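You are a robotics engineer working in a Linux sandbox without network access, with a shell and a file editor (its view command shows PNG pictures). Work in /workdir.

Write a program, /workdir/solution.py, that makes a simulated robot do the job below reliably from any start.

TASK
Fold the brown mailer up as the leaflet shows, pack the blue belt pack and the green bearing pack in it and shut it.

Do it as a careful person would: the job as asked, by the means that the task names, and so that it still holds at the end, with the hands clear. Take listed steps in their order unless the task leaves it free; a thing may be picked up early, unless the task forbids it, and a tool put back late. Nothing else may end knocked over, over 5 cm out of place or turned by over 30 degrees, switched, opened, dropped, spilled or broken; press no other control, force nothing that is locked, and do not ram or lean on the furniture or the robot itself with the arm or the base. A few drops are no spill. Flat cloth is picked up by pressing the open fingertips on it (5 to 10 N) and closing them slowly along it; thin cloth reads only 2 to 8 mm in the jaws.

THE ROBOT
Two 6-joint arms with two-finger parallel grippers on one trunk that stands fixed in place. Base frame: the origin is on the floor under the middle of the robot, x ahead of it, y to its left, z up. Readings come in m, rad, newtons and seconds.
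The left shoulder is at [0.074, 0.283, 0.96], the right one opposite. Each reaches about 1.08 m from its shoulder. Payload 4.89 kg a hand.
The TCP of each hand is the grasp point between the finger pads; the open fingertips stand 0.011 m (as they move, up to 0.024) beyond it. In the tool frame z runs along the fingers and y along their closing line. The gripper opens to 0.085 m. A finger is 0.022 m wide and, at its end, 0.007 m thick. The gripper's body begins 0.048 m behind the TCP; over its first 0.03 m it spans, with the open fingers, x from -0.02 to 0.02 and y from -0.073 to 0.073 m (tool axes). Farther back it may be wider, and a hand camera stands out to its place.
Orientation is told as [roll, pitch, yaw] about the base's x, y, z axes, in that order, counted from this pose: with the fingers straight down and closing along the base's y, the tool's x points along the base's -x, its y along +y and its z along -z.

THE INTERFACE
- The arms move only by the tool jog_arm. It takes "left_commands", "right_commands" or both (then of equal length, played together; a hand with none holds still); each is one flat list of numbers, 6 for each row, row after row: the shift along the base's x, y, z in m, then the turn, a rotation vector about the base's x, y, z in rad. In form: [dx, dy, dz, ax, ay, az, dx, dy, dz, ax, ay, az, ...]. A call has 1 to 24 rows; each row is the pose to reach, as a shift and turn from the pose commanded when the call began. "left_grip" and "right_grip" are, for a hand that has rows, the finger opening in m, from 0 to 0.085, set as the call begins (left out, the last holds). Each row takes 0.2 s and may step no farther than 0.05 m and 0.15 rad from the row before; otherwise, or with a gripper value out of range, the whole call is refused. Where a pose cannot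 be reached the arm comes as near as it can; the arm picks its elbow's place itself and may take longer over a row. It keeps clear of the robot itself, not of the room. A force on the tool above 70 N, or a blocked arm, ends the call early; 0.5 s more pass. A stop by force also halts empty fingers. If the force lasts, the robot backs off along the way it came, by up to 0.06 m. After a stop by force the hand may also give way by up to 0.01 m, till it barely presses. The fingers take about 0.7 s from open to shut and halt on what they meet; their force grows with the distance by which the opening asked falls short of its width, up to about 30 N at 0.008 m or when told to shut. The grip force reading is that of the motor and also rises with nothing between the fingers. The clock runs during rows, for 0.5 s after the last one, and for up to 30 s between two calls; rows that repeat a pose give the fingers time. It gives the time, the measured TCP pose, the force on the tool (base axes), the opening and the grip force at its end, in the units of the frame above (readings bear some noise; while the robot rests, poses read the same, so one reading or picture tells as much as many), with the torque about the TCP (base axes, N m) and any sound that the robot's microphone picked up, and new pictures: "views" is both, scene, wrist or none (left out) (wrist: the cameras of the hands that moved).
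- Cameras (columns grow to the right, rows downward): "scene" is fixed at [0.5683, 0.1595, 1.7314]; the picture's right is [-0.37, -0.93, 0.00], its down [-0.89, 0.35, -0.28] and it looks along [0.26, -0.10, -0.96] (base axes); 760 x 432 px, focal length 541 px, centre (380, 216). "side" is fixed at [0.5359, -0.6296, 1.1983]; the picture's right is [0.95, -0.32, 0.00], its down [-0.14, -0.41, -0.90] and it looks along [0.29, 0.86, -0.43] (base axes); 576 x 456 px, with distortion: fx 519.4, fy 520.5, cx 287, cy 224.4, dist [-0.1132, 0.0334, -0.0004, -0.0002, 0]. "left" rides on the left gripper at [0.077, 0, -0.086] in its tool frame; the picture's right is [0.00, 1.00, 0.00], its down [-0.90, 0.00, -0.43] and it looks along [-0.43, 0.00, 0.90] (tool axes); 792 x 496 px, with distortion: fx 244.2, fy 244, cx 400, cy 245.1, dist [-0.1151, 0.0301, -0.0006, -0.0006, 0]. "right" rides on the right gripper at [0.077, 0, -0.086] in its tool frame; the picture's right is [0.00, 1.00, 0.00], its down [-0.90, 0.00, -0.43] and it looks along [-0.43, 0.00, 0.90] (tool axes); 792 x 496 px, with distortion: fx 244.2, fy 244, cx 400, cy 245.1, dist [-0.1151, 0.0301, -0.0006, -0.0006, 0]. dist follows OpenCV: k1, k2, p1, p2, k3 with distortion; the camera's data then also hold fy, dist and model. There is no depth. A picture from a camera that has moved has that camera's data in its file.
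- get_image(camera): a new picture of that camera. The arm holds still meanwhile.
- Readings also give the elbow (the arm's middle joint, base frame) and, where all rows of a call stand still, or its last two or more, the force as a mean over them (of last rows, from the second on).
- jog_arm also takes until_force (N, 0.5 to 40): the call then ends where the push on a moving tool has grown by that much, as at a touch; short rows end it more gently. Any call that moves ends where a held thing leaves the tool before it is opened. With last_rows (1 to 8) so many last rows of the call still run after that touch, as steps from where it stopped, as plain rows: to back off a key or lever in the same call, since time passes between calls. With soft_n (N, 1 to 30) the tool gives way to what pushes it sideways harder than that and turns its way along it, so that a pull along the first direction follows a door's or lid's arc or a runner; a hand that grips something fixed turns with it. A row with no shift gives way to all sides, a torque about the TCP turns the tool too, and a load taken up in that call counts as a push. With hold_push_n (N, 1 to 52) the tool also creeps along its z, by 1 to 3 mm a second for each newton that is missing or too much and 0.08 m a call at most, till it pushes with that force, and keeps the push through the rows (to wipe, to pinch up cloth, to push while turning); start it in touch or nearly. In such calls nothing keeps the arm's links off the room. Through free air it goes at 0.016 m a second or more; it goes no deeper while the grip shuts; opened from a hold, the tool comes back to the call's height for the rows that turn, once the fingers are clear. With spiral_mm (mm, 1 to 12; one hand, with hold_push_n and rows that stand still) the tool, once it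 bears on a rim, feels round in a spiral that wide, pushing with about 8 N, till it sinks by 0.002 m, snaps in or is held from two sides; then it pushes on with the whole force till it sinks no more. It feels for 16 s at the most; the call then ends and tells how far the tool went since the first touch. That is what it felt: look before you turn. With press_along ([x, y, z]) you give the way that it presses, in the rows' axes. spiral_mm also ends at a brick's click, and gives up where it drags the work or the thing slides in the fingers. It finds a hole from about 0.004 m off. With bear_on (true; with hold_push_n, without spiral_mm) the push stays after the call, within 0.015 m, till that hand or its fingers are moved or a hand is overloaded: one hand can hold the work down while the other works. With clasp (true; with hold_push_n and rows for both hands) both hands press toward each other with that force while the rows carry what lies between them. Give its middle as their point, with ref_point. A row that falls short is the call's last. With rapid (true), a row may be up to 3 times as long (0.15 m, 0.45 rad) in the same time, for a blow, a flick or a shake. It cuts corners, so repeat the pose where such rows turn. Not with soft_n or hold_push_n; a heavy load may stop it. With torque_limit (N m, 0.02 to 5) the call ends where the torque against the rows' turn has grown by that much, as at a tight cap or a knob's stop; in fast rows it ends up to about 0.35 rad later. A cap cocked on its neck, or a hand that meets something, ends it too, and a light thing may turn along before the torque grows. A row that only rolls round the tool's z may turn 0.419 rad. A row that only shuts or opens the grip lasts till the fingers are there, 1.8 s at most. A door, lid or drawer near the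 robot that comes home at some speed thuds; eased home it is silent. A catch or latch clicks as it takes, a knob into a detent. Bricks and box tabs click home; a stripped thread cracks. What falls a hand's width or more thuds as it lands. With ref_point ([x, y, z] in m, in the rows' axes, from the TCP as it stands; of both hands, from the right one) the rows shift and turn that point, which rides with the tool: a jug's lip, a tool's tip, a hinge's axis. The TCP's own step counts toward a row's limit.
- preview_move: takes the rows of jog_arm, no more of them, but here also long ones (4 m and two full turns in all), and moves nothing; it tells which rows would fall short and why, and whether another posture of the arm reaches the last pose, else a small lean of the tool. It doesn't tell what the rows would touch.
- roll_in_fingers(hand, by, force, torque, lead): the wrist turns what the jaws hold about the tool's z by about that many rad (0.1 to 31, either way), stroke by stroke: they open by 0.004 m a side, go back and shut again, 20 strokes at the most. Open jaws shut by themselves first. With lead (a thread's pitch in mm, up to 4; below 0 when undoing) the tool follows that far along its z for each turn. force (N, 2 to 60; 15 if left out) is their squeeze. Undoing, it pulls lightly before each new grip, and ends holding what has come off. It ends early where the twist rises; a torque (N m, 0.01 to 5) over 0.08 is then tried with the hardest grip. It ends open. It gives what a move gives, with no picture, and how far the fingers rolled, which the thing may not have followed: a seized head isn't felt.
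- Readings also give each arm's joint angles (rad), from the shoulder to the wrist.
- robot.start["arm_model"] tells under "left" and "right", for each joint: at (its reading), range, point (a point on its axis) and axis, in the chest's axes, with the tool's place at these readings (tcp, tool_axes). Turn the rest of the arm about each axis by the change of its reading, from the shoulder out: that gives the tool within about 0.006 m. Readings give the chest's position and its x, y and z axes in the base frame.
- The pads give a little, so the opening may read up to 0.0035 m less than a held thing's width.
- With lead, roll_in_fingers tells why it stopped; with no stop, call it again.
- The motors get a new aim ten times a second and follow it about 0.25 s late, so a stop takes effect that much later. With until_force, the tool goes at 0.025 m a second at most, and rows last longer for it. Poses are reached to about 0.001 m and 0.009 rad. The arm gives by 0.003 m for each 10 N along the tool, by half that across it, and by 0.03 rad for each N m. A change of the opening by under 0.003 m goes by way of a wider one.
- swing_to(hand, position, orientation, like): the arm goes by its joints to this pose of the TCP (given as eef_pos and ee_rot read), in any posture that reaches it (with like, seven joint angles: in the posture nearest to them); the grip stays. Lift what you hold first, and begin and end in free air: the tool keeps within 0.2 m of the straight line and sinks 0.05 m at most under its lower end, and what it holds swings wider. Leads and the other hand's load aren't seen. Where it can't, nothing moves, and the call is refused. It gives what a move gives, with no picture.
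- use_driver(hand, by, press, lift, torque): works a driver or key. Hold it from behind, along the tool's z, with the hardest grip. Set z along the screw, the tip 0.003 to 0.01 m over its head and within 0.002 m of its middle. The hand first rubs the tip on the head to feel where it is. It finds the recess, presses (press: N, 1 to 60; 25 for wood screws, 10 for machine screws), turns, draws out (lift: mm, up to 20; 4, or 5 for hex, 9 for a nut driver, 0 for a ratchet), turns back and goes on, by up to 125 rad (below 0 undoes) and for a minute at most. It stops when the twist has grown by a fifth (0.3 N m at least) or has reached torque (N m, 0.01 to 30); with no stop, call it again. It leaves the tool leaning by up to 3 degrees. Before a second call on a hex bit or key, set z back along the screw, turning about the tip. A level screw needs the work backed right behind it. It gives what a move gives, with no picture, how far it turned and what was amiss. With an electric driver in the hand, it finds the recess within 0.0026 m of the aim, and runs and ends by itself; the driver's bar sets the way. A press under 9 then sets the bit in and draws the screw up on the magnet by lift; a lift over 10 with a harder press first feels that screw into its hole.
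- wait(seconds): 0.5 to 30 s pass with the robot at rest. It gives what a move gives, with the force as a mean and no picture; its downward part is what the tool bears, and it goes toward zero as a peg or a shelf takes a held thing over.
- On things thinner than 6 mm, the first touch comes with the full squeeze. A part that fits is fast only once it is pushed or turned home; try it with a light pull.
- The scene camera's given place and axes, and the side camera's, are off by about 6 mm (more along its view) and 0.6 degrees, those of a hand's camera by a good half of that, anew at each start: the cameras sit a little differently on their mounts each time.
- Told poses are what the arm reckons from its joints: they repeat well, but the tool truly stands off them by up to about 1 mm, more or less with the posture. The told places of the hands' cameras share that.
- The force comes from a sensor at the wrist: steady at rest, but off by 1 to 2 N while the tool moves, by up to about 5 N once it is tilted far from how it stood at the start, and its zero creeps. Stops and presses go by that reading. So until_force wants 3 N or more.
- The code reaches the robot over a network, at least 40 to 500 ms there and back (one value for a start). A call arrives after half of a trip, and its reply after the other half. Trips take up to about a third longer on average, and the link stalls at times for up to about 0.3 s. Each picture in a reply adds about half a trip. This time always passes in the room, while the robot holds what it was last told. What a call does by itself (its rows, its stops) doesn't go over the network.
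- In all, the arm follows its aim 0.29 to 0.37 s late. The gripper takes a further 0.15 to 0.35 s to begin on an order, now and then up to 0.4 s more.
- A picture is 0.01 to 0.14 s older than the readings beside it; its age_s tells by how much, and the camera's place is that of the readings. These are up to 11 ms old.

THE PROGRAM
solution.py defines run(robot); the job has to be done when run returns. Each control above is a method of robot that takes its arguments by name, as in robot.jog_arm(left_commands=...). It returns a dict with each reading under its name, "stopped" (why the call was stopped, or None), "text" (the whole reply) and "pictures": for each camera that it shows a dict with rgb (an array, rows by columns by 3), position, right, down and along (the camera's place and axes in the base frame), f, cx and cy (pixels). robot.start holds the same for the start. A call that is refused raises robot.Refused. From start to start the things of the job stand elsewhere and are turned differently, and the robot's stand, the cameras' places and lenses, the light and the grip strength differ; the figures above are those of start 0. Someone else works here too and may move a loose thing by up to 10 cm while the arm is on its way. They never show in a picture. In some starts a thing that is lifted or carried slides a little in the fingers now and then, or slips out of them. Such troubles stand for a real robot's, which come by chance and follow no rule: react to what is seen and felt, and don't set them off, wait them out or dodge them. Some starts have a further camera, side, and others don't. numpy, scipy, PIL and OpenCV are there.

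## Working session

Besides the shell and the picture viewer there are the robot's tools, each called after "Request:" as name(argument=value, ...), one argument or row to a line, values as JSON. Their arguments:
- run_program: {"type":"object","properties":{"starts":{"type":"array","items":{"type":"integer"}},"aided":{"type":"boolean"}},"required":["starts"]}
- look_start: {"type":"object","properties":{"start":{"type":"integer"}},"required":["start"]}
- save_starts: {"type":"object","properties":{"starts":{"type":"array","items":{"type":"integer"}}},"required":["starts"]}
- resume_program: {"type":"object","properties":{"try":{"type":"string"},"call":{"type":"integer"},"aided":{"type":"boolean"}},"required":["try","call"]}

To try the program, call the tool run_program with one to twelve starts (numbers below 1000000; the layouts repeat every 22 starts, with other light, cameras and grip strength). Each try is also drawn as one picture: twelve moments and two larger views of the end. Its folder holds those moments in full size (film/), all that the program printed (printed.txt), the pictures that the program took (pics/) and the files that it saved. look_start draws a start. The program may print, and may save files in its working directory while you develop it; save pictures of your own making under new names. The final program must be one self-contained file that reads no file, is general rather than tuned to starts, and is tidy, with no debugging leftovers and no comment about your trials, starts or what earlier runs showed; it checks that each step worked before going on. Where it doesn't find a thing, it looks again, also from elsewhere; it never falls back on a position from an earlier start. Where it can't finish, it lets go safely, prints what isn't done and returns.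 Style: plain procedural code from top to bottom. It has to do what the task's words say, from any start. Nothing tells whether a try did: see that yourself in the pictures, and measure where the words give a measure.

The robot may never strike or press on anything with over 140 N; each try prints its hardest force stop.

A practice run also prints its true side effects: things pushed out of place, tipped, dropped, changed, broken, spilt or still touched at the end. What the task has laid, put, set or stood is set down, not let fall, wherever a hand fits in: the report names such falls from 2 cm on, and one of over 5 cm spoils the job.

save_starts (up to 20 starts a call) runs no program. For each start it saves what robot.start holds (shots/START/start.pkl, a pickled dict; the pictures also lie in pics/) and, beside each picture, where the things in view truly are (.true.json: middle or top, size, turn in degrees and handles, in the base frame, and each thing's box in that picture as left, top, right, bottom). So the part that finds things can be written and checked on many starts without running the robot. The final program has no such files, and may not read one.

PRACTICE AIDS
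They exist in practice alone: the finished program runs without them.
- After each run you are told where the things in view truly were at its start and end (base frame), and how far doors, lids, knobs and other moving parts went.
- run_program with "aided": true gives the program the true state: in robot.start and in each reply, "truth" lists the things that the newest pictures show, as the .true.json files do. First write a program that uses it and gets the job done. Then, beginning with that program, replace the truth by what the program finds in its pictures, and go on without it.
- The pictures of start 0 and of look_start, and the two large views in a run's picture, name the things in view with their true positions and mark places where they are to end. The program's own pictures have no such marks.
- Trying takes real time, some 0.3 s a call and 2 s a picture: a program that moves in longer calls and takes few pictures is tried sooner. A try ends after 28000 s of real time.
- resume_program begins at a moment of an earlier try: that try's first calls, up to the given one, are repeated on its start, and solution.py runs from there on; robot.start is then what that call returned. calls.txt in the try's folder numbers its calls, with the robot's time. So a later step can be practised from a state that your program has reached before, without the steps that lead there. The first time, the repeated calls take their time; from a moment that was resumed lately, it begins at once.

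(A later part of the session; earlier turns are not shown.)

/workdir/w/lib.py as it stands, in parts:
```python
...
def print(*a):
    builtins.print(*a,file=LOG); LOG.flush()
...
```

Request:
run_program(
  starts=[144,141,137,122,119,100],
  aided=true,
)

```text
start 144: the program ran to its end; ended at 63 s after 34 calls; force stops 0; side effects: none; picture: runs/056_start144/film.png
truly, at the start (base frame, m): brown mailer middle [0.603, 0.123, 0.741], turned -2.0 degrees; blue belt pack middle [0.333, 0.224, 0.748], turned 170.0 degrees; brown mailer inside top [0.603, 0.127, 0.743], turned -2.0 degrees; green bearing pack middle [0.798, 0.315, 0.748], turned -20.0 degrees; brown mailer front wall middle [0.6, 0.038, 0.741], turned to 0.0 degrees (shut 90.0, open 0.0); brown mailer left lid wing middle [0.506, 0.298, 0.741], turned to 0.0 degrees (shut 90.0, open 0.0); mailer leaflet middle [0.58, 0.52, 0.883], turned 0.0 degrees; brown mailer left front ear middle [0.485, 0.044, 0.741], turned to -0.0 degrees (shut 90.0, open 0.0); brown mailer left back ear middle [0.491, 0.212, 0.741], turned to 0.0 degrees (shut 90.0, open 0.0); brown mailer right front ear middle [0.715, 0.035, 0.741], turned to -0.0 degrees (shut 90.0, open 0.0); brown mailer lid middle [0.609, 0.293, 0.741], turned to -0.0 degrees (shut 90.0, open 0.0); brown mailer tuck flap middle [0.612, 0.373, 0.741], turned to -0.0 degrees (shut 90.0, open 0.0); brown mailer left outer wall middle [0.481, 0.128, 0.741], turned to -0.0 degrees (shut 90.0, open 0.0); brown mailer left wall top middle [0.448, 0.129, 0.741], turned to 0.0 degrees (shut 90.0, open 0.0); brown mailer back wall middle [0.606, 0.209, 0.741], turned to -0.0 degrees (shut 90.0, open 0.0); brown mailer left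 inner wall middle [0.417, 0.13, 0.741], turned to 0.0 degrees (shut 90.0, open 0.0)
truly, at the end (base frame, m): brown mailer middle [0.72, 0.035, 0.742], turned 3.0 degrees; blue belt pack middle [0.337, 0.224, 0.748], turned 170.0 degrees; brown mailer inside top [0.719, 0.038, 0.743], turned 3.0 degrees; green bearing pack middle [0.833, 0.311, 0.748], turned 4.0 degrees; brown mailer front wall middle [0.725, -0.051, 0.74], turned to -1.5 degrees (shut 90.0, open 0.0); brown mailer left front ear middle [0.61, -0.056, 0.74], turned to 0.2 degrees (shut 90.0, open 0.0); brown mailer right front ear middle [0.839, -0.043, 0.74], turned to 0.0 degrees (shut 90.0, open 0.0); brown mailer left outer wall middle [0.597, 0.027, 0.742], turned to 0.0 degrees (shut 90.0, open 0.0); brown mailer left lid wing middle [0.606, 0.198, 0.742], turned to 0.1 degrees (shut 90.0, open 0.0); brown mailer left wall top middle [0.565, 0.025, 0.742], turned to 0.1 degrees (shut 90.0, open 0.0); brown mailer left back ear middle [0.6, 0.112, 0.742], turned to 0.3 degrees (shut 90.0, open 0.0); brown mailer right outer wall middle [0.842, 0.042, 0.742], turned to 0.1 degrees (shut 90.0, open 0.0); brown mailer left inner wall middle [0.533, 0.023, 0.742], turned to 0.0 degrees (shut 90.0, open 0.0); brown mailer back wall middle [0.714, 0.12, 0.742], turned to -0.9 degrees (shut 90.0, open 0.0); brown mailer right wall top middle [0.874, 0.044, 0.742], turned to 0.1 degrees (shut 90.0, open 0.0); brown mailer right inner wall middle [0.906, 0.046, 0.742], turned to 0.0 degrees (shut 90.0, open 0.0)
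truly, parts that move: brown mailer front wall turns from 90 (shut) to 0 (open) degrees: 0 at the start, -1.5 to 0 on the way, -1.5 at the end; brown mailer left lid wing turns from 90 (shut) to 0 (open) degrees: 0 at the start, 0 to 0.1 on the way, 0.1 at the end; brown mailer left front ear turns from 90 (shut) to 0 (open) degrees: -0 at the start, -0 to 0.2 on the way, 0.2 at the end; brown mailer left back ear turns from 90 (shut) to 0 (open) degrees: 0 at the start, 0 to 0.3 on the way, 0.3 at the end; brown mailer right front ear turns from 90 (shut) to 0 (open) degrees: -0 at the start, -0 to -0 on the way, 0 at the end; brown mailer lid turns from 90 (shut) to 0 (open) degrees: -0 at the start, -0.1 to -0 on the way, -0.1 at the end; brown mailer tuck flap turns from 90 (shut) to 0 (open) degrees: -0 at the start, -0 to -0 on the way, 0 at the end; brown mailer left outer wall turns from 90 (shut) to 0 (open) degrees: -0 at the start, -0 to 0.1 on the way, 0 at the end
The mailer is not folded, packed or shut: an arm ran into something.

start 141: the program ran to its end; ended at 62 s after 34 calls; force stops 0; side effects: none; picture: runs/056_start141/film.png
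truly, at the start (base frame, m): brown mailer middle [0.621, 0.149, 0.741], turned 31.0 degrees; blue belt pack middle [0.287, 0.276, 0.748], turned -105.0 degrees; brown mailer inside top [0.619, 0.152, 0.743], turned 31.0 degrees; green bearing pack middle [0.871, 0.414, 0.748], turned -163.0 degrees; mailer leaflet middle [0.58, 0.521, 0.883], turned 0.0 degrees; brown mailer left front ear middle [0.566, 0.018, 0.741], turned to -0.0 degrees (shut 90.0, open 0.0); brown mailer tuck flap middle [0.493, 0.363, 0.741], turned to -0.0 degrees (shut 90.0, open 0.0); brown mailer left lid wing middle [0.445, 0.242, 0.741], turned to 0.0 degrees (shut 90.0, open 0.0); brown mailer lid middle [0.534, 0.294, 0.741], turned to -0.0 degrees (shut 90.0, open 0.0); brown mailer left wall top middle [0.488, 0.069, 0.741], turned to 0.0 degrees (shut 90.0, open 0.0); brown mailer left outer wall middle [0.516, 0.086, 0.741], turned to -0.0 degrees (shut 90.0, open 0.0); brown mailer left inner wall middle [0.461, 0.053, 0.741], turned to 0.0 degrees (shut 90.0, open 0.0); brown mailer front wall middle [0.665, 0.076, 0.741], turned to 0.0 degrees (shut 90.0, open 0.0); brown mailer right lid wing middle [0.622, 0.348, 0.741], turned to 0.0 degrees (shut 90.0, open 0.0); brown mailer back wall middle [0.577, 0.223, 0.741], turned to -0.0 degrees (shut 90.0, open 0.0); brown mailer left back ear middle [0.479, 0.162, 0.741], turned to 0.0 degrees (shut 90.0, open 0.0)
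truly, at the end (base frame, m): brown mailer middle [0.721, 0.036, 0.742], turned 2.0 degrees; blue belt pack middle [0.287, 0.276, 0.748], turned -105.0 degrees; brown mailer inside top [0.721, 0.04, 0.743], turned 2.0 degrees; green bearing pack middle [0.871, 0.414, 0.748], turned -163.0 degrees; brown mailer front wall middle [0.725, -0.05, 0.74], turned to -1.6 degrees (shut 90.0, open 0.0); brown mailer left front ear middle [0.61, -0.053, 0.74], turned to 0.0 degrees (shut 90.0, open 0.0); brown mailer right front ear middle [0.839, -0.044, 0.74], turned to 0.0 degrees (shut 90.0, open 0.0); brown mailer left outer wall middle [0.599, 0.031, 0.742], turned to 0.0 degrees (shut 90.0, open 0.0); brown mailer left lid wing middle [0.612, 0.202, 0.742], turned to 0.1 degrees (shut 90.0, open 0.0); brown mailer left wall top middle [0.567, 0.03, 0.742], turned to 0.1 degrees (shut 90.0, open 0.0); brown mailer right outer wall middle [0.844, 0.04, 0.742], turned to 0.0 degrees (shut 90.0, open 0.0); brown mailer left back ear middle [0.603, 0.115, 0.742], turned to 0.0 degrees (shut 90.0, open 0.0); brown mailer left inner wall middle [0.535, 0.029, 0.742], turned to 0.0 degrees (shut 90.0, open 0.0); brown mailer back wall middle [0.718, 0.121, 0.742], turned to -0.8 degrees (shut 90.0, open 0.0); brown mailer right wall top middle [0.876, 0.041, 0.742], turned to 0.2 degrees (shut 90.0, open 0.0); brown mailer right inner wall middle [0.908, 0.043, 0.742], turned to 0.1 degrees (shut 90.0, open 0.0)
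truly, parts that move: brown mailer left front ear turns from 90 (shut) to 0 (open) degrees: -0 at the start, -0 to -0 on the way, 0 at the end; brown mailer tuck flap turns from 90 (shut) to 0 (open) degrees: -0 at the start, -0 to -0 on the way, 0 at the end; brown mailer left lid wing turns from 90 (shut) to 0 (open) degrees: 0 at the start, 0 to 0.1 on the way, 0.1 at the end; brown mailer lid turns from 90 (shut) to 0 (open) degrees: -0 at the start, -0.1 to -0 on the way, -0.1 at the end; brown mailer left wall top turns from 90 (shut) to 0 (open) degrees: 0 at the start, 0 to 0.1 on the way, 0.1 at the end; brown mailer left outer wall turns from 90 (shut) to 0 (open) degrees: -0 at the start, -0 to 0.1 on the way, 0 at the end; brown mailer left inner wall turns from 90 (shut) to 0 (open) degrees: 0 at the start, 0 to 0 on the way, 0 at the end; brown mailer front wall turns from 90 (shut) to 0 (open) degrees: 0 at the start, -1.6 to 0 on the way, -1.6 at the end
The mailer is not folded, packed or shut: an arm ran into something.

start 137: the program ran to its end; ended at 502 s after 273 calls; force stops 0; side effects: none; picture: runs/056_start137/film.png
truly, at the start (base frame, m): brown mailer middle [0.722, 0.198, 0.741], turned -109.0 degrees; blue belt pack middle [0.972, 0.399, 0.748], turned 59.0 degrees; brown mailer inside top [0.725, 0.197, 0.743], turned -109.0 degrees; green bearing pack middle [0.895, -0.048, 0.748], turned -104.0 degrees; brown mailer left front ear middle [0.681, 0.335, 0.741], turned to -0.0 degrees (shut 90.0, open 0.0); brown mailer right inner wall middle [0.659, 0.023, 0.741], turned to 0.0 degrees (shut 90.0, open 0.0); brown mailer right wall top middle [0.67, 0.052, 0.741], turned to 0.0 degrees (shut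 90.0, open 0.0); brown mailer front wall middle [0.641, 0.227, 0.741], turned to 0.0 degrees (shut 90.0, open 0.0); brown mailer right front ear middle [0.604, 0.118, 0.741], turned to -0.0 degrees (shut 90.0, open 0.0); brown mailer right outer wall middle [0.681, 0.083, 0.741], turned to -0.0 degrees (shut 90.0, open 0.0); brown mailer left outer wall middle [0.762, 0.314, 0.741], turned to -0.0 degrees (shut 90.0, open 0.0); brown mailer left wall top middle [0.773, 0.345, 0.741], turned to 0.0 degrees (shut 90.0, open 0.0); brown mailer left inner wall middle [0.784, 0.374, 0.741], turned to 0.0 degrees (shut 90.0, open 0.0); brown mailer right back ear middle [0.763, 0.062, 0.741], turned to 0.0 degrees (shut 90.0, open 0.0); green cloth middle [0.738, -0.299, 0.755], its own corners [[0.784, -0.255, 0.741], [0.672, -0.286, 0.741], [0.655, -0.357, 0.741], [0.863, -0.326, 0.741]], 30% lying open
truly, at the end (base frame, m): brown mailer middle [0.65, 0.153, 0.741], turned -72.0 degrees; blue belt pack middle [0.679, 0.162, 0.751], turned 108.0 degrees; brown mailer inside top [0.654, 0.154, 0.743], turned -72.0 degrees; green bearing pack middle [0.629, 0.146, 0.751], turned -73.0 degrees; brown mailer left wall top middle [0.623, 0.239, 0.799], turned to 92.6 degrees (shut 90.0, open 0.0); brown mailer right wall top middle [0.677, 0.067, 0.799], turned to 92.8 degrees (shut 90.0, open 0.0); brown mailer left outer wall middle [0.622, 0.242, 0.771], turned to 89.5 degrees (shut 90.0, open 0.0); brown mailer right outer wall middle [0.678, 0.064, 0.771], turned to 89.5 degrees (shut 90.0, open 0.0); brown mailer left lid wing middle [0.625, 0.232, 0.776], turned to 88.9 degrees (shut 90.0, open 0.0); brown mailer left inner wall middle [0.624, 0.236, 0.771], turned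 to 86.7 degrees (shut 90.0, open 0.0); brown mailer left back ear middle [0.652, 0.248, 0.769], turned to 89.5 degrees (shut 90.0, open 0.0); brown mailer right lid wing middle [0.675, 0.075, 0.776], turned to 88.9 degrees (shut 90.0, open 0.0); brown mailer left front ear middle [0.591, 0.229, 0.771], turned to 89.5 degrees (shut 90.0, open 0.0); brown mailer right inner wall middle [0.676, 0.071, 0.771], turned to 86.5 degrees (shut 90.0, open 0.0); brown mailer right front ear middle [0.645, 0.057, 0.771], turned to 89.5 degrees (shut 90.0, open 0.0); brown mailer right back ear middle [0.707, 0.077, 0.769], turned to 89.5 degrees (shut 90.0, open 0.0)
truly, parts that move: brown mailer left front ear turns from 90 (shut) to 0 (open) degrees: -0 at the start, -16.9 to 159.6 on the way, 89.5 at the end; brown mailer right inner wall turns from 90 (shut) to 0 (open) degrees: 0 at the start, 0 to 108.5 on the way, 86.5 at the end; brown mailer right wall top turns from 90 (shut) to 0 (open) degrees: 0 at the start, 0 to 98.5 on the way, 92.8 at the end; brown mailer front wall turns from 90 (shut) to 0 (open) degrees: 0 at the start, -1.1 to 142.2 on the way, 85.7 at the end; brown mailer right front ear turns from 90 (shut) to 0 (open) degrees: -0 at the start, -16.9 to 155.7 on the way, 89.5 at the end; brown mailer right outer wall turns from 90 (shut) to 0 (open) degrees: -0 at the start, -0 to 90.4 on the way, 89.5 at the end; brown mailer left outer wall turns from 90 (shut) to 0 (open) degrees: -0 at the start, -0 to 90.4 on the way, 89.5 at the end; brown mailer left wall top turns from 90 (shut) to 0 (open) degrees: 0 at the start, 0 to 98.9 on the way, 92.6 at the end
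The mailer is folded, packed and shut.

start 122: the program ran to its end; ended at 60 s after 34 calls; force stops 0; side effects: none; picture: runs/056_start122/film.png
truly, at the start (base frame, m): brown mailer middle [0.603, 0.123, 0.741], turned -2.0 degrees; blue belt pack middle [0.333, 0.224, 0.748], turned 170.0 degrees; brown mailer inside top [0.603, 0.127, 0.743], turned -2.0 degrees; green bearing pack middle [0.798, 0.315, 0.748], turned -20.0 degrees; mailer leaflet middle [0.58, 0.52, 0.883], turned 0.0 degrees; brown mailer front wall middle [0.6, 0.038, 0.741], turned to 0.0 degrees (shut 90.0, open 0.0); brown mailer left front ear middle [0.485, 0.044, 0.741], turned to -0.0 degrees (shut 90.0, open 0.0); brown mailer left lid wing middle [0.506, 0.298, 0.741], turned to 0.0 degrees (shut 90.0, open 0.0); brown mailer right front ear middle [0.715, 0.035, 0.741], turned to -0.0 degrees (shut 90.0, open 0.0); brown mailer left back ear middle [0.491, 0.212, 0.741], turned to 0.0 degrees (shut 90.0, open 0.0); brown mailer tuck flap middle [0.612, 0.373, 0.741], turned to -0.0 degrees (shut 90.0, open 0.0); brown mailer left outer wall middle [0.481, 0.128, 0.741], turned to -0.0 degrees (shut 90.0, open 0.0); brown mailer left wall top middle [0.448, 0.129, 0.741], turned to 0.0 degrees (shut 90.0, open 0.0); brown mailer lid middle [0.609, 0.293, 0.741], turned to -0.0 degrees (shut 90.0, open 0.0); brown mailer left inner wall middle [0.417, 0.13, 0.741], turned to 0.0 degrees (shut 90.0, open 0.0); brown mailer right outer wall middle [0.725, 0.119, 0.741], turned to -0.0 degrees (shut 90.0, open 0.0)
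truly, at the end (base frame, m): brown mailer middle [0.722, 0.035, 0.742], turned 2.0 degrees; blue belt pack middle [0.337, 0.224, 0.748], turned 170.0 degrees; brown mailer inside top [0.722, 0.039, 0.743], turned 2.0 degrees; green bearing pack middle [0.833, 0.311, 0.748], turned 4.0 degrees; brown mailer front wall middle [0.725, -0.05, 0.74], turned to -1.6 degrees (shut 90.0, open 0.0); brown mailer left front ear middle [0.611, -0.053, 0.74], turned to 0.1 degrees (shut 90.0, open 0.0); brown mailer right front ear middle [0.84, -0.044, 0.74], turned to 0.1 degrees (shut 90.0, open 0.0); brown mailer left outer wall middle [0.6, 0.031, 0.742], turned to 0.0 degrees (shut 90.0, open 0.0); brown mailer left lid wing middle [0.613, 0.202, 0.742], turned to 0.0 degrees (shut 90.0, open 0.0); brown mailer left wall top middle [0.567, 0.03, 0.742], turned to 0.1 degrees (shut 90.0, open 0.0); brown mailer left back ear middle [0.604, 0.115, 0.742], turned to 0.0 degrees (shut 90.0, open 0.0); brown mailer right outer wall middle [0.845, 0.04, 0.742], turned to 0.0 degrees (shut 90.0, open 0.0); brown mailer left inner wall middle [0.536, 0.028, 0.742], turned to 0.0 degrees (shut 90.0, open 0.0); brown mailer right wall top middle [0.877, 0.041, 0.742], turned to 0.2 degrees (shut 90.0, open 0.0); brown mailer back wall middle [0.719, 0.121, 0.742], turned to -0.9 degrees (shut 90.0, open 0.0); brown mailer right inner wall middle [0.909, 0.042, 0.742], turned to 0.0 degrees (shut 90.0, open 0.0)
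truly, parts that move: brown mailer front wall turns from 90 (shut) to 0 (open) degrees: 0 at the start, -1.7 to 0 on the way, -1.6 at the end; brown mailer left front ear turns from 90 (shut) to 0 (open) degrees: -0 at the start, -0 to 0.1 on the way, 0.1 at the end; brown mailer left lid wing turns from 90 (shut) to 0 (open) degrees: 0 at the start, 0 to 0 on the way, 0 at the end; brown mailer right front ear turns from 90 (shut) to 0 (open) degrees: -0 at the start, -0 to 0.1 on the way, 0.1 at the end; brown mailer left back ear turns from 90 (shut) to 0 (open) degrees: 0 at the start, 0 to 0 on the way, 0 at the end; brown mailer tuck flap turns from 90 (shut) to 0 (open) degrees: -0 at the start, -0 to -0 on the way, 0 at the end; brown mailer left outer wall turns from 90 (shut) to 0 (open) degrees: -0 at the start, -0 to -0 on the way, 0 at the end; brown mailer left wall top turns from 90 (shut) to 0 (open) degrees: 0 at the start, 0 to 0.1 on the way, 0.1 at the end
The mailer is not folded, packed or shut: an arm ran into something.

start 119: the program ran to its end; ended at 68 s after 34 calls; force stops 0; side effects: none; picture: runs/056_start119/film.png
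truly, at the start (base frame, m): brown mailer middle [0.621, 0.149, 0.741], turned 31.0 degrees; blue belt pack middle [0.287, 0.276, 0.748], turned -105.0 degrees; brown mailer inside top [0.619, 0.152, 0.743], turned 31.0 degrees; green bearing pack middle [0.871, 0.414, 0.748], turned -163.0 degrees; mailer leaflet middle [0.58, 0.52, 0.883], turned 0.0 degrees; brown mailer tuck flap middle [0.493, 0.363, 0.741], turned to -0.0 degrees (shut 90.0, open 0.0); brown mailer lid middle [0.534, 0.294, 0.741], turned to -0.0 degrees (shut 90.0, open 0.0); brown mailer right lid wing middle [0.622, 0.348, 0.741], turned to 0.0 degrees (shut 90.0, open 0.0); brown mailer left front ear middle [0.566, 0.018, 0.741], turned to -0.0 degrees (shut 90.0, open 0.0); brown mailer left outer wall middle [0.516, 0.086, 0.741], turned to -0.0 degrees (shut 90.0, open 0.0); brown mailer left wall top middle [0.488, 0.069, 0.741], turned to 0.0 degrees (shut 90.0, open 0.0); brown mailer left lid wing middle [0.445, 0.242, 0.741], turned to 0.0 degrees (shut 90.0, open 0.0); brown mailer left inner wall middle [0.461, 0.053, 0.741], turned to 0.0 degrees (shut 90.0, open 0.0); brown mailer front wall middle [0.665, 0.076, 0.741], turned to 0.0 degrees (shut 90.0, open 0.0); brown mailer back wall middle [0.577, 0.222, 0.741], turned to -0.0 degrees (shut 90.0, open 0.0); brown mailer left back ear middle [0.48, 0.162, 0.741], turned to 0.0 degrees (shut 90.0, open 0.0)
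truly, at the end (base frame, m): brown mailer middle [0.72, 0.038, 0.742], turned -1.0 degrees; blue belt pack middle [0.287, 0.276, 0.748], turned -105.0 degrees; brown mailer inside top [0.721, 0.042, 0.743], turned -1.0 degrees; green bearing pack middle [0.871, 0.414, 0.748], turned -163.0 degrees; brown mailer front wall middle [0.719, -0.047, 0.74], turned to -1.6 degrees (shut 90.0, open 0.0); brown mailer left front ear middle [0.604, -0.044, 0.74], turned to 0.0 degrees (shut 90.0, open 0.0); brown mailer right front ear middle [0.834, -0.048, 0.74], turned to 0.0 degrees (shut 90.0, open 0.0); brown mailer left outer wall middle [0.598, 0.04, 0.742], turned to 0.0 degrees (shut 90.0, open 0.0); brown mailer left lid wing middle [0.62, 0.21, 0.742], turned to 0.0 degrees (shut 90.0, open 0.0); brown mailer left wall top middle [0.566, 0.041, 0.742], turned to 0.1 degrees (shut 90.0, open 0.0); brown mailer right outer wall middle [0.843, 0.036, 0.742], turned to 0.0 degrees (shut 90.0, open 0.0); brown mailer left back ear middle [0.607, 0.124, 0.742], turned to 0.0 degrees (shut 90.0, open 0.0); brown mailer left inner wall middle [0.534, 0.041, 0.742], turned to 0.0 degrees (shut 90.0, open 0.0); brown mailer right wall top middle [0.875, 0.036, 0.742], turned to 0.1 degrees (shut 90.0, open 0.0); brown mailer back wall middle [0.722, 0.124, 0.742], turned to -0.8 degrees (shut 90.0, open 0.0); brown mailer right inner wall middle [0.907, 0.035, 0.742], turned to 0.0 degrees (shut 90.0, open 0.0)
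truly, parts that move: brown mailer tuck flap turns from 90 (shut) to 0 (open) degrees: -0 at the start, -0 to -0 on the way, 0 at the end; brown mailer lid turns from 90 (shut) to 0 (open) degrees: -0 at the start, -0.1 to -0 on the way, -0.1 at the end; brown mailer right lid wing turns from 90 (shut) to 0 (open) degrees: 0 at the start, 0 to 0 on the way, 0 at the end; brown mailer left front ear turns from 90 (shut) to 0 (open) degrees: -0 at the start, -0 to -0 on the way, 0 at the end; brown mailer left outer wall turns from 90 (shut) to 0 (open) degrees: -0 at the start, -0 to -0 on the way, 0 at the end; brown mailer left wall top turns from 90 (shut) to 0 (open) degrees: 0 at the start, 0 to 0.1 on the way, 0.1 at the end; brown mailer left lid wing turns from 90 (shut) to 0 (open) degrees: 0 at the start, 0 to 0 on the way, 0 at the end; brown mailer left inner wall turns from 90 (shut) to 0 (open) degrees: 0 at the start, 0 to 0 on the way, 0 at the end
The mailer is not folded, packed or shut: an arm ran into something.

start 100: the program ran to its end; ended at 81 s after 45 calls; force stops 0; side effects: none; picture: runs/056_start100/film.png
truly, at the start (base frame, m): brown mailer middle [0.603, 0.124, 0.741], turned -2.0 degrees; blue belt pack middle [0.333, 0.224, 0.748], turned 170.0 degrees; brown mailer inside top [0.603, 0.128, 0.743], turned -2.0 degrees; green bearing pack middle [0.798, 0.315, 0.748], turned -20.0 degrees; mailer leaflet middle [0.58, 0.521, 0.883], turned 0.0 degrees; brown mailer front wall middle [0.6, 0.038, 0.741], turned to 0.0 degrees (shut 90.0, open 0.0); brown mailer left front ear middle [0.485, 0.044, 0.741], turned to -0.0 degrees (shut 90.0, open 0.0); brown mailer left lid wing middle [0.506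, 0.298, 0.741], turned to 0.0 degrees (shut 90.0, open 0.0); brown mailer left outer wall middle [0.481, 0.128, 0.741], turned to -0.0 degrees (shut 90.0, open 0.0); brown mailer right front ear middle [0.715, 0.035, 0.741], turned to -0.0 degrees (shut 90.0, open 0.0); brown mailer tuck flap middle [0.612, 0.373, 0.741], turned to -0.0 degrees (shut 90.0, open 0.0); brown mailer left wall top middle [0.448, 0.129, 0.741], turned to 0.0 degrees (shut 90.0, open 0.0); brown mailer lid middle [0.609, 0.293, 0.741], turned to -0.0 degrees (shut 90.0, open 0.0); brown mailer left inner wall middle [0.416, 0.13, 0.741], turned to 0.0 degrees (shut 90.0, open 0.0); brown mailer left back ear middle [0.491, 0.212, 0.741], turned to 0.0 degrees (shut 90.0, open 0.0); brown mailer right outer wall middle [0.725, 0.119, 0.741], turned to -0.0 degrees (shut 90.0, open 0.0)
truly, at the end (base frame, m): brown mailer middle [0.721, 0.038, 0.742], turned 1.0 degrees; blue belt pack middle [0.337, 0.224, 0.748], turned 170.0 degrees; brown mailer inside top [0.721, 0.042, 0.743], turned 1.0 degrees; green bearing pack middle [0.834, 0.313, 0.748], turned 2.0 degrees; brown mailer front wall middle [0.723, -0.047, 0.74], turned to -1.6 degrees (shut 90.0, open 0.0); brown mailer left front ear middle [0.608, -0.049, 0.74], turned to 0.1 degrees (shut 90.0, open 0.0); brown mailer right front ear middle [0.838, -0.044, 0.74], turned to 0.1 degrees (shut 90.0, open 0.0); brown mailer left outer wall middle [0.599, 0.035, 0.742], turned to 0.0 degrees (shut 90.0, open 0.0); brown mailer left lid wing middle [0.615, 0.206, 0.742], turned to 0.1 degrees (shut 90.0, open 0.0); brown mailer left wall top middle [0.567, 0.035, 0.742], turned to 0.1 degrees (shut 90.0, open 0.0); brown mailer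 left back ear middle [0.605, 0.12, 0.742], turned to 0.0 degrees (shut 90.0, open 0.0); brown mailer right outer wall middle [0.844, 0.04, 0.742], turned to 0.0 degrees (shut 90.0, open 0.0); brown mailer left inner wall middle [0.535, 0.034, 0.742], turned to 0.0 degrees (shut 90.0, open 0.0); brown mailer back wall middle [0.72, 0.123, 0.742], turned to -0.8 degrees (shut 90.0, open 0.0); brown mailer right wall top middle [0.876, 0.041, 0.742], turned to 0.4 degrees (shut 90.0, open 0.0); brown mailer right inner wall middle [0.908, 0.042, 0.742], turned to 0.0 degrees (shut 90.0, open 0.0)
truly, parts that move: brown mailer front wall turns from 90 (shut) to 0 (open) degrees: 0 at the start, -1.9 to 0 on the way, -1.6 at the end; brown mailer left front ear turns from 90 (shut) to 0 (open) degrees: -0 at the start, -0 to 0.1 on the way, 0.1 at the end; brown mailer left lid wing turns from 90 (shut) to 0 (open) degrees: 0 at the start, 0 to 0.1 on the way, 0.1 at the end; brown mailer left outer wall turns from 90 (shut) to 0 (open) degrees: -0 at the start, -0 to -0 on the way, 0 at the end; brown mailer right front ear turns from 90 (shut) to 0 (open) degrees: -0 at the start, -0 to 0.1 on the way, 0.1 at the end; brown mailer tuck flap turns from 90 (shut) to 0 (open) degrees: -0 at the start, -0 to -0 on the way, -0 at the end; brown mailer left wall top turns from 90 (shut) to 0 (open) degrees: 0 at the start, 0 to 0.1 on the way, 0.1 at the end; brown mailer lid turns from 90 (shut) to 0 (open) degrees: -0 at the start, -0 to -0 on the way, -0 at the end
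The mailer is not folded, packed or shut: an arm ran into something.
```

```bash
cd /workdir; for s in 144 141 119; do tail -n +10 runs/056_start$s/log.txt | cut -c1-420; done; grep PACK runs/056_start137/log.txt
```

```text
   LOOK #13 reach_corners ok=1 a=0.74 (605 125 -2.0) off(-1.7 -1.2 -0.2 t0) back=-0
#14 24s feel_table L(153.3 71.4 1.8) F(0 -0 1) w0.0/19 TOUCH
#15 26s feel_table R(-152.9 71.8 2.9) F(-0 0 1) w0.0/14 TOUCH
== fold_walls call 15 edge 605.0 113.2 -2.1
#16 30s drag_blank L(147.9 66.7 2.3) F(1 0 1) w0.0/20 R(-148.5 67.4 1.9) F(-2 -0 -0) w0.0/14 
#17 32s drag_blank L(151.2 69.6 101.2) F(-0 -0 -1) w0.0/20 R(-151.5 70.0 102.3) F(-1 -0 -0) w0.0/14 
   LOOK #19 drag_blank ok=1 a=0.84 (721 42 0.1) off(-2.2 -0.6 -0.1 t0) back=0
#20 36s raise_back_wall R(-0.4 -92.9 33.7) F(0 -1 -2) w60.3/0   >#21 off(-2.2 -0.5 -0.1 t0) front=-0 back=0
#22 40s raise_back_wall L(-174.6 175.1 67.5) F(-0 -2 -0) w0.0/20   >#23 off(-2.2 -0.5 -0.1 t0) front=-0 back=0
#24 42s raise_back_wall R(-0.3 -92.6 -15.3) F(-0 -1 -1) w60.3/0   >#25 off(-2.2 -3.1 -0.3 t21) front=-1 back=-0
#26 45s raise_back_wall L(-148.6 172.9 55.7) F(0 -3 -1) w0.0/20 the left forearm leant on something, up to 64 N | hardest press of base, trunk or arm so far: 58 N | stopped in row 4 (left hand): the arm was blocked (forearm on something outside); the commanded pose is now the measured one  >#27 off(-2.2 -3.1 0.2 t20) front=-1
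GIVE UP GiveUp('an arm ran into something')
off(-2.2 -3.1 0.2 t20) front=-1
#31 49s let_go L(-148.5 172.7 57.8) F(-0 -2 -1) w20.0/0 hardest press of base, trunk or arm so far: 58 N
#32 55s let_go L(-213.1 168.0 149.6) F(0 -2 -1) w20.0/0 hardest press of base, trunk or arm so far: 58 N
#33 56s let_go R(-0.6 -97.7 -9.3) F(-0 -1 -2) w80.3/0 hardest press of base, trunk or arm so far: 58 N
#34 62s let_go R(-20.5 -137.2 90.7) F(0 -1 -2) w80.3/0 hardest press of base, trunk or arm so far: 58 N
END cpu 8
   LOOK #13 reach_corners ok=1 a=0.52 (618 148 30.6) off(2.7 -1.0 0.4 t0) back=-0
#14 24s feel_table L(154.5 72.4 0.4) F(-0 -0 1) w0.0/18 TOUCH
#15 26s feel_table R(-152.2 71.2 1.4) F(-0 1 1) w0.0/16 TOUCH
== fold_walls call 15 edge 617.5 137.0 30.9
#16 32s drag_blank L(146.9 67.2 3.1) F(-1 2 5) w0.0/12 R(-148.5 66.7 1.9) F(-1 1 1) w0.0/16 
#17 33s drag_blank L(150.8 70.4 101.7) F(-0 -0 0) w0.0/18 R(-151.2 69.3 101.8) F(-0 -0 1) w0.0/16 
   LOOK #19 drag_blank ok=1 a=0.76 (722 41 -0.3) off(-0.6 -0.4 0.3 t0) back=0
#20 36s raise_back_wall R(0.4 -93.6 34.0) F(-2 -0 2) w60.0/0   >#21 off(-0.6 -0.5 0.3 t0) front=-0 back=0
#22 40s raise_back_wall L(-174.2 174.8 66.5) F(-3 0 2) w0.0/18   >#23 off(-0.6 -0.5 0.3 t0) front=-0 back=0
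#24 43s raise_back_wall R(-0.2 -93.3 -15.3) F(-2 -1 3) w60.0/0   >#25 off(-0.5 -3.5 0.1 t20) front=-1 back=-0
#26 45s raise_back_wall L(-158.4 177.5 61.2) F(-3 1 2) w0.0/18 the left forearm leant on something, up to 27 N | stopped in row 3 (left hand): the arm was blocked (forearm on something outside); the commanded pose is now the measured one  >#27 off(-0.5 -3.4 0.3 t20) front=-1
GIVE UP GiveUp('an arm ran into something')
off(-0.5 -3.4 0.3 t20) front=-1
#31 48s let_go L(-158.5 177.5 63.9) F(-3 1 2) w20.0/0 
#32 54s let_go L(-223.3 172.5 156.7) F(-3 0 1) w20.0/0 
#33 56s let_go R(-0.0 -98.2 -9.2) F(-2 -0 2) w80.0/0 
#34 62s let_go R(-20.3 -137.5 91.5) F(-2 0 2) w80.0/0 
END cpu 10
   LOOK #13 reach_corners ok=1 a=0.70 (620 147 31.1) off(1.5 1.3 -0.1 t0) back=-0
#14 26s feel_table L(153.1 72.2 -3.1) F(-0 -0 2) w0.0/33 TOUCH
#15 28s feel_table R(-152.6 71.9 -1.4) F(-1 0 1) w0.0/30 TOUCH
== fold_walls call 15 edge 620.3 135.9 31.1
#16 34s drag_blank L(147.4 66.8 2.8) F(0 2 4) w0.0/31 R(-148.1 66.7 1.9) F(-1 -1 -1) w0.0/30 
#17 36s drag_blank L(150.6 70.1 101.3) F(1 -1 -1) w0.0/34 R(-150.9 69.9 101.9) F(-1 -1 -1) w0.0/30 
   LOOK #19 drag_blank ok=1 a=0.82 (721 40 0.1) off(0.2 0.4 0.1 t0) back=0
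#20 40s raise_back_wall R(0.4 -93.4 34.4) F(-4 -6 -1) w60.5/0   >#21 off(0.2 0.4 0.1 t0) front=-0 back=0
#22 44s raise_back_wall L(-175.1 175.1 67.7) F(2 1 -1) w0.0/33   >#23 off(0.2 0.4 0.1 t0) front=-0 back=0
#24 47s raise_back_wall R(0.2 -93.8 -15.3) F(-3 -6 -0) w60.8/0   >#25 off(0.2 -2.0 -0.1 t20) front=-1 back=-0
#26 50s raise_back_wall L(-158.6 175.1 61.6) F(0 0 -2) w0.0/33 the left forearm leant on something, up to 34 N | stopped in row 4 (left hand): the arm was blocked (forearm on something outside); the commanded pose is now the measured one  >#27 off(0.1 -1.1 -0.1 t20) front=-1
GIVE UP GiveUp('an arm ran into something')
off(0.1 -1.1 -0.1 t20) front=-1
#31 54s let_go L(-158.7 175.1 63.6) F(1 -0 -2) w20.1/0 
#32 60s let_go L(-222.9 170.6 156.4) F(2 0 -2) w20.1/0 
#33 62s let_go R(0.2 -99.0 -9.0) F(-3 -5 -1) w81.5/1 
#34 68s let_go R(-20.3 -137.8 91.2) F(-4 -5 -1) w81.5/0 
END cpu 7
   PACK blue 5 1.03 (-272 168) -11 true (-272 170 6) -12
   PACK green 5 0.84 (175 243) 5 true (175 244 6) 5
   PACK blue 1 1.01 (-226 298) -31 true (-226 298 8) -32
   PACK blue 1 1.04 (-226 299) -31 true (-226 298 8) -32
   PACK blue 2 1.04 (-219 113) -64 true (-219 114 8) -65
   PACK blue 1 1.02 (-219 113) -64 true (-219 114 8) -65
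   PACK blue 1 1.00 (-218 113) -64 true (-219 114 8) -65
   PACK blue 2 1.04 (0 4) 0 true (-1 2 11) -1
   PACK blue 2 1.01 (0 30) 0 true (0 28 11) 0
   PACK green 1 0.93 (259 182) -30 true (259 182 8) -30
   PACK green 1 0.97 (259 183) -30 true (259 182 8) -30
   PACK green 2 0.90 (227 25) -50 true (226 25 8) -51
   PACK green 1 0.91 (226 26) -50 true (226 25 8) -51
   PACK green 1 0.93 (225 27) -50 true (226 25 8) -51
   PACK green 2 1.02 (-1 -20) 0 true (-0 -20 11) -1
```

```bash
cd /workdir; ls runs/056_start144 runs/056_start144/film; cat w/kin.py; python3 - <<'E'
import cv2,glob,numpy as np
f=sorted(glob.glob('/workdir/runs/056_start144/film/*'))
print([ (x.split('/')[-1],cv2.imread(x).shape) for x in f])
E
```

```text
runs/056_start144:
calls.txt
d001_scene.png
d003_left.png
d004_right.png
d006_left.png
d007_right.png
d009_left.png
d010_right.png
d012_left.png
d013_right.png
d018_left.png
d019_right.png
d021_right.png
d023_left.png
d025_right.png
d027_left.png
d028_scene.png
d029_left.png
d030_right.png
data.pkl
film
film.png
log.txt
pics
printed.txt
solution.py
states.txt

runs/056_start144/film:
00_0s.png
01_0s.png
02_8s.png
03_18s.png
04_24s.png
05_30s.png
06_36s.png
07_42s.png
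08_46s.png
09_55s.png
10_62s.png
11_63s.png
import numpy as np,pickle
from scipy.spatial.transform import Rotation as Rot
_s=pickle.load(open('/workdir/shots/7/start.pkl','rb'))
IDX=[0,1,3,4,5,6]
class Arm:
    def __init__(s,h):
        m=_s['arm_model'][h]; s.h=h
        s.at=np.array(m['at'])[IDX]; s.rng=np.array(m['range'])[IDX]; s.pt=np.array(m['point'])[IDX]+[0,0,.96]; s.ax=np.array(m['axis'])[IDX]
        s.ax/=np.linalg.norm(s.ax,axis=1)[:,None]
        s.tcp=np.array(m['tcp'])+[0,0,.96]; s.R=np.array(m['tool_axes']).T; s.q=s.at.copy()
    def fk(s,q):
        R=np.eye(3); t=np.zeros(3); P=[];A=[]
        for i in range(6):
            P.append(R@s.pt[i]+t); A.append(R@s.ax[i])
            a=s.ax[i]; d=q[i]-s.at[i]; K=np.array([[0,-a[2],a[1]],[a[2],0,-a[0]],[-a[1],a[0],0]])
            Q=np.eye(3)+np.sin(d)*K+(1-np.cos(d))*K@K
            t=t+R@(s.pt[i]-Q@s.pt[i]); R=R@Q
        return R@s.tcp+t,R@s.R,np.array(P),np.array(A)
    def ik(s,p,R,q=None,it=40):
        q=(s.q if q is None else q).copy()
        for i in range(it):
            x,Q,P,A=s.fk(q); e=np.r_[p-x,.3*Rot.from_matrix(R@Q.T).as_rotvec()]
            if np.abs(e).max()<1e-4: break
            J=np.vstack([np.cross(A,x-P).T,.3*A.T])
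            d=J.T@np.linalg.solve(J@J.T+(1e-5+.5*min(e@e,.01))*np.eye(6),e); d*=min(1,.15/np.abs(d).max())
            q=np.clip(q+d,s.rng[:,0],s.rng[:,1])
        return q,np.linalg.norm(e[:3]),np.linalg.norm(e[3:])/.3
    def to(s,p,R,n=None):
        x,Q,_,_=s.fk(s.q); r=Rot.from_matrix(R@Q.T).as_rotvec()
        n=n or int(max(1,np.linalg.norm(p-x)/.05,np.linalg.norm(r)/.2))
        for i in range(1,n+1):
            s.q,e,a=s.ik(x+(p-x)*i/n,Rot.from_rotvec(r*i/n).as_matrix()@Q)
        return e,a
[('00_0s.png', (400, 640, 3)), ('01_0s.png', (400, 640, 3)), ('02_8s.png', (400, 640, 3)), ('03_18s.png', (400, 640, 3)), ('04_24s.png', (400, 640, 3)), ('05_30s.png', (400, 640, 3)), ('06_36s.png', (400, 640, 3)), ('07_42s.png', (400, 640, 3)), ('08_46s.png', (400, 640, 3)), ('09_55s.png', (400, 640, 3)), ('10_62s.png', (400, 640, 3)), ('11_63s.png', (400, 640, 3))]
```

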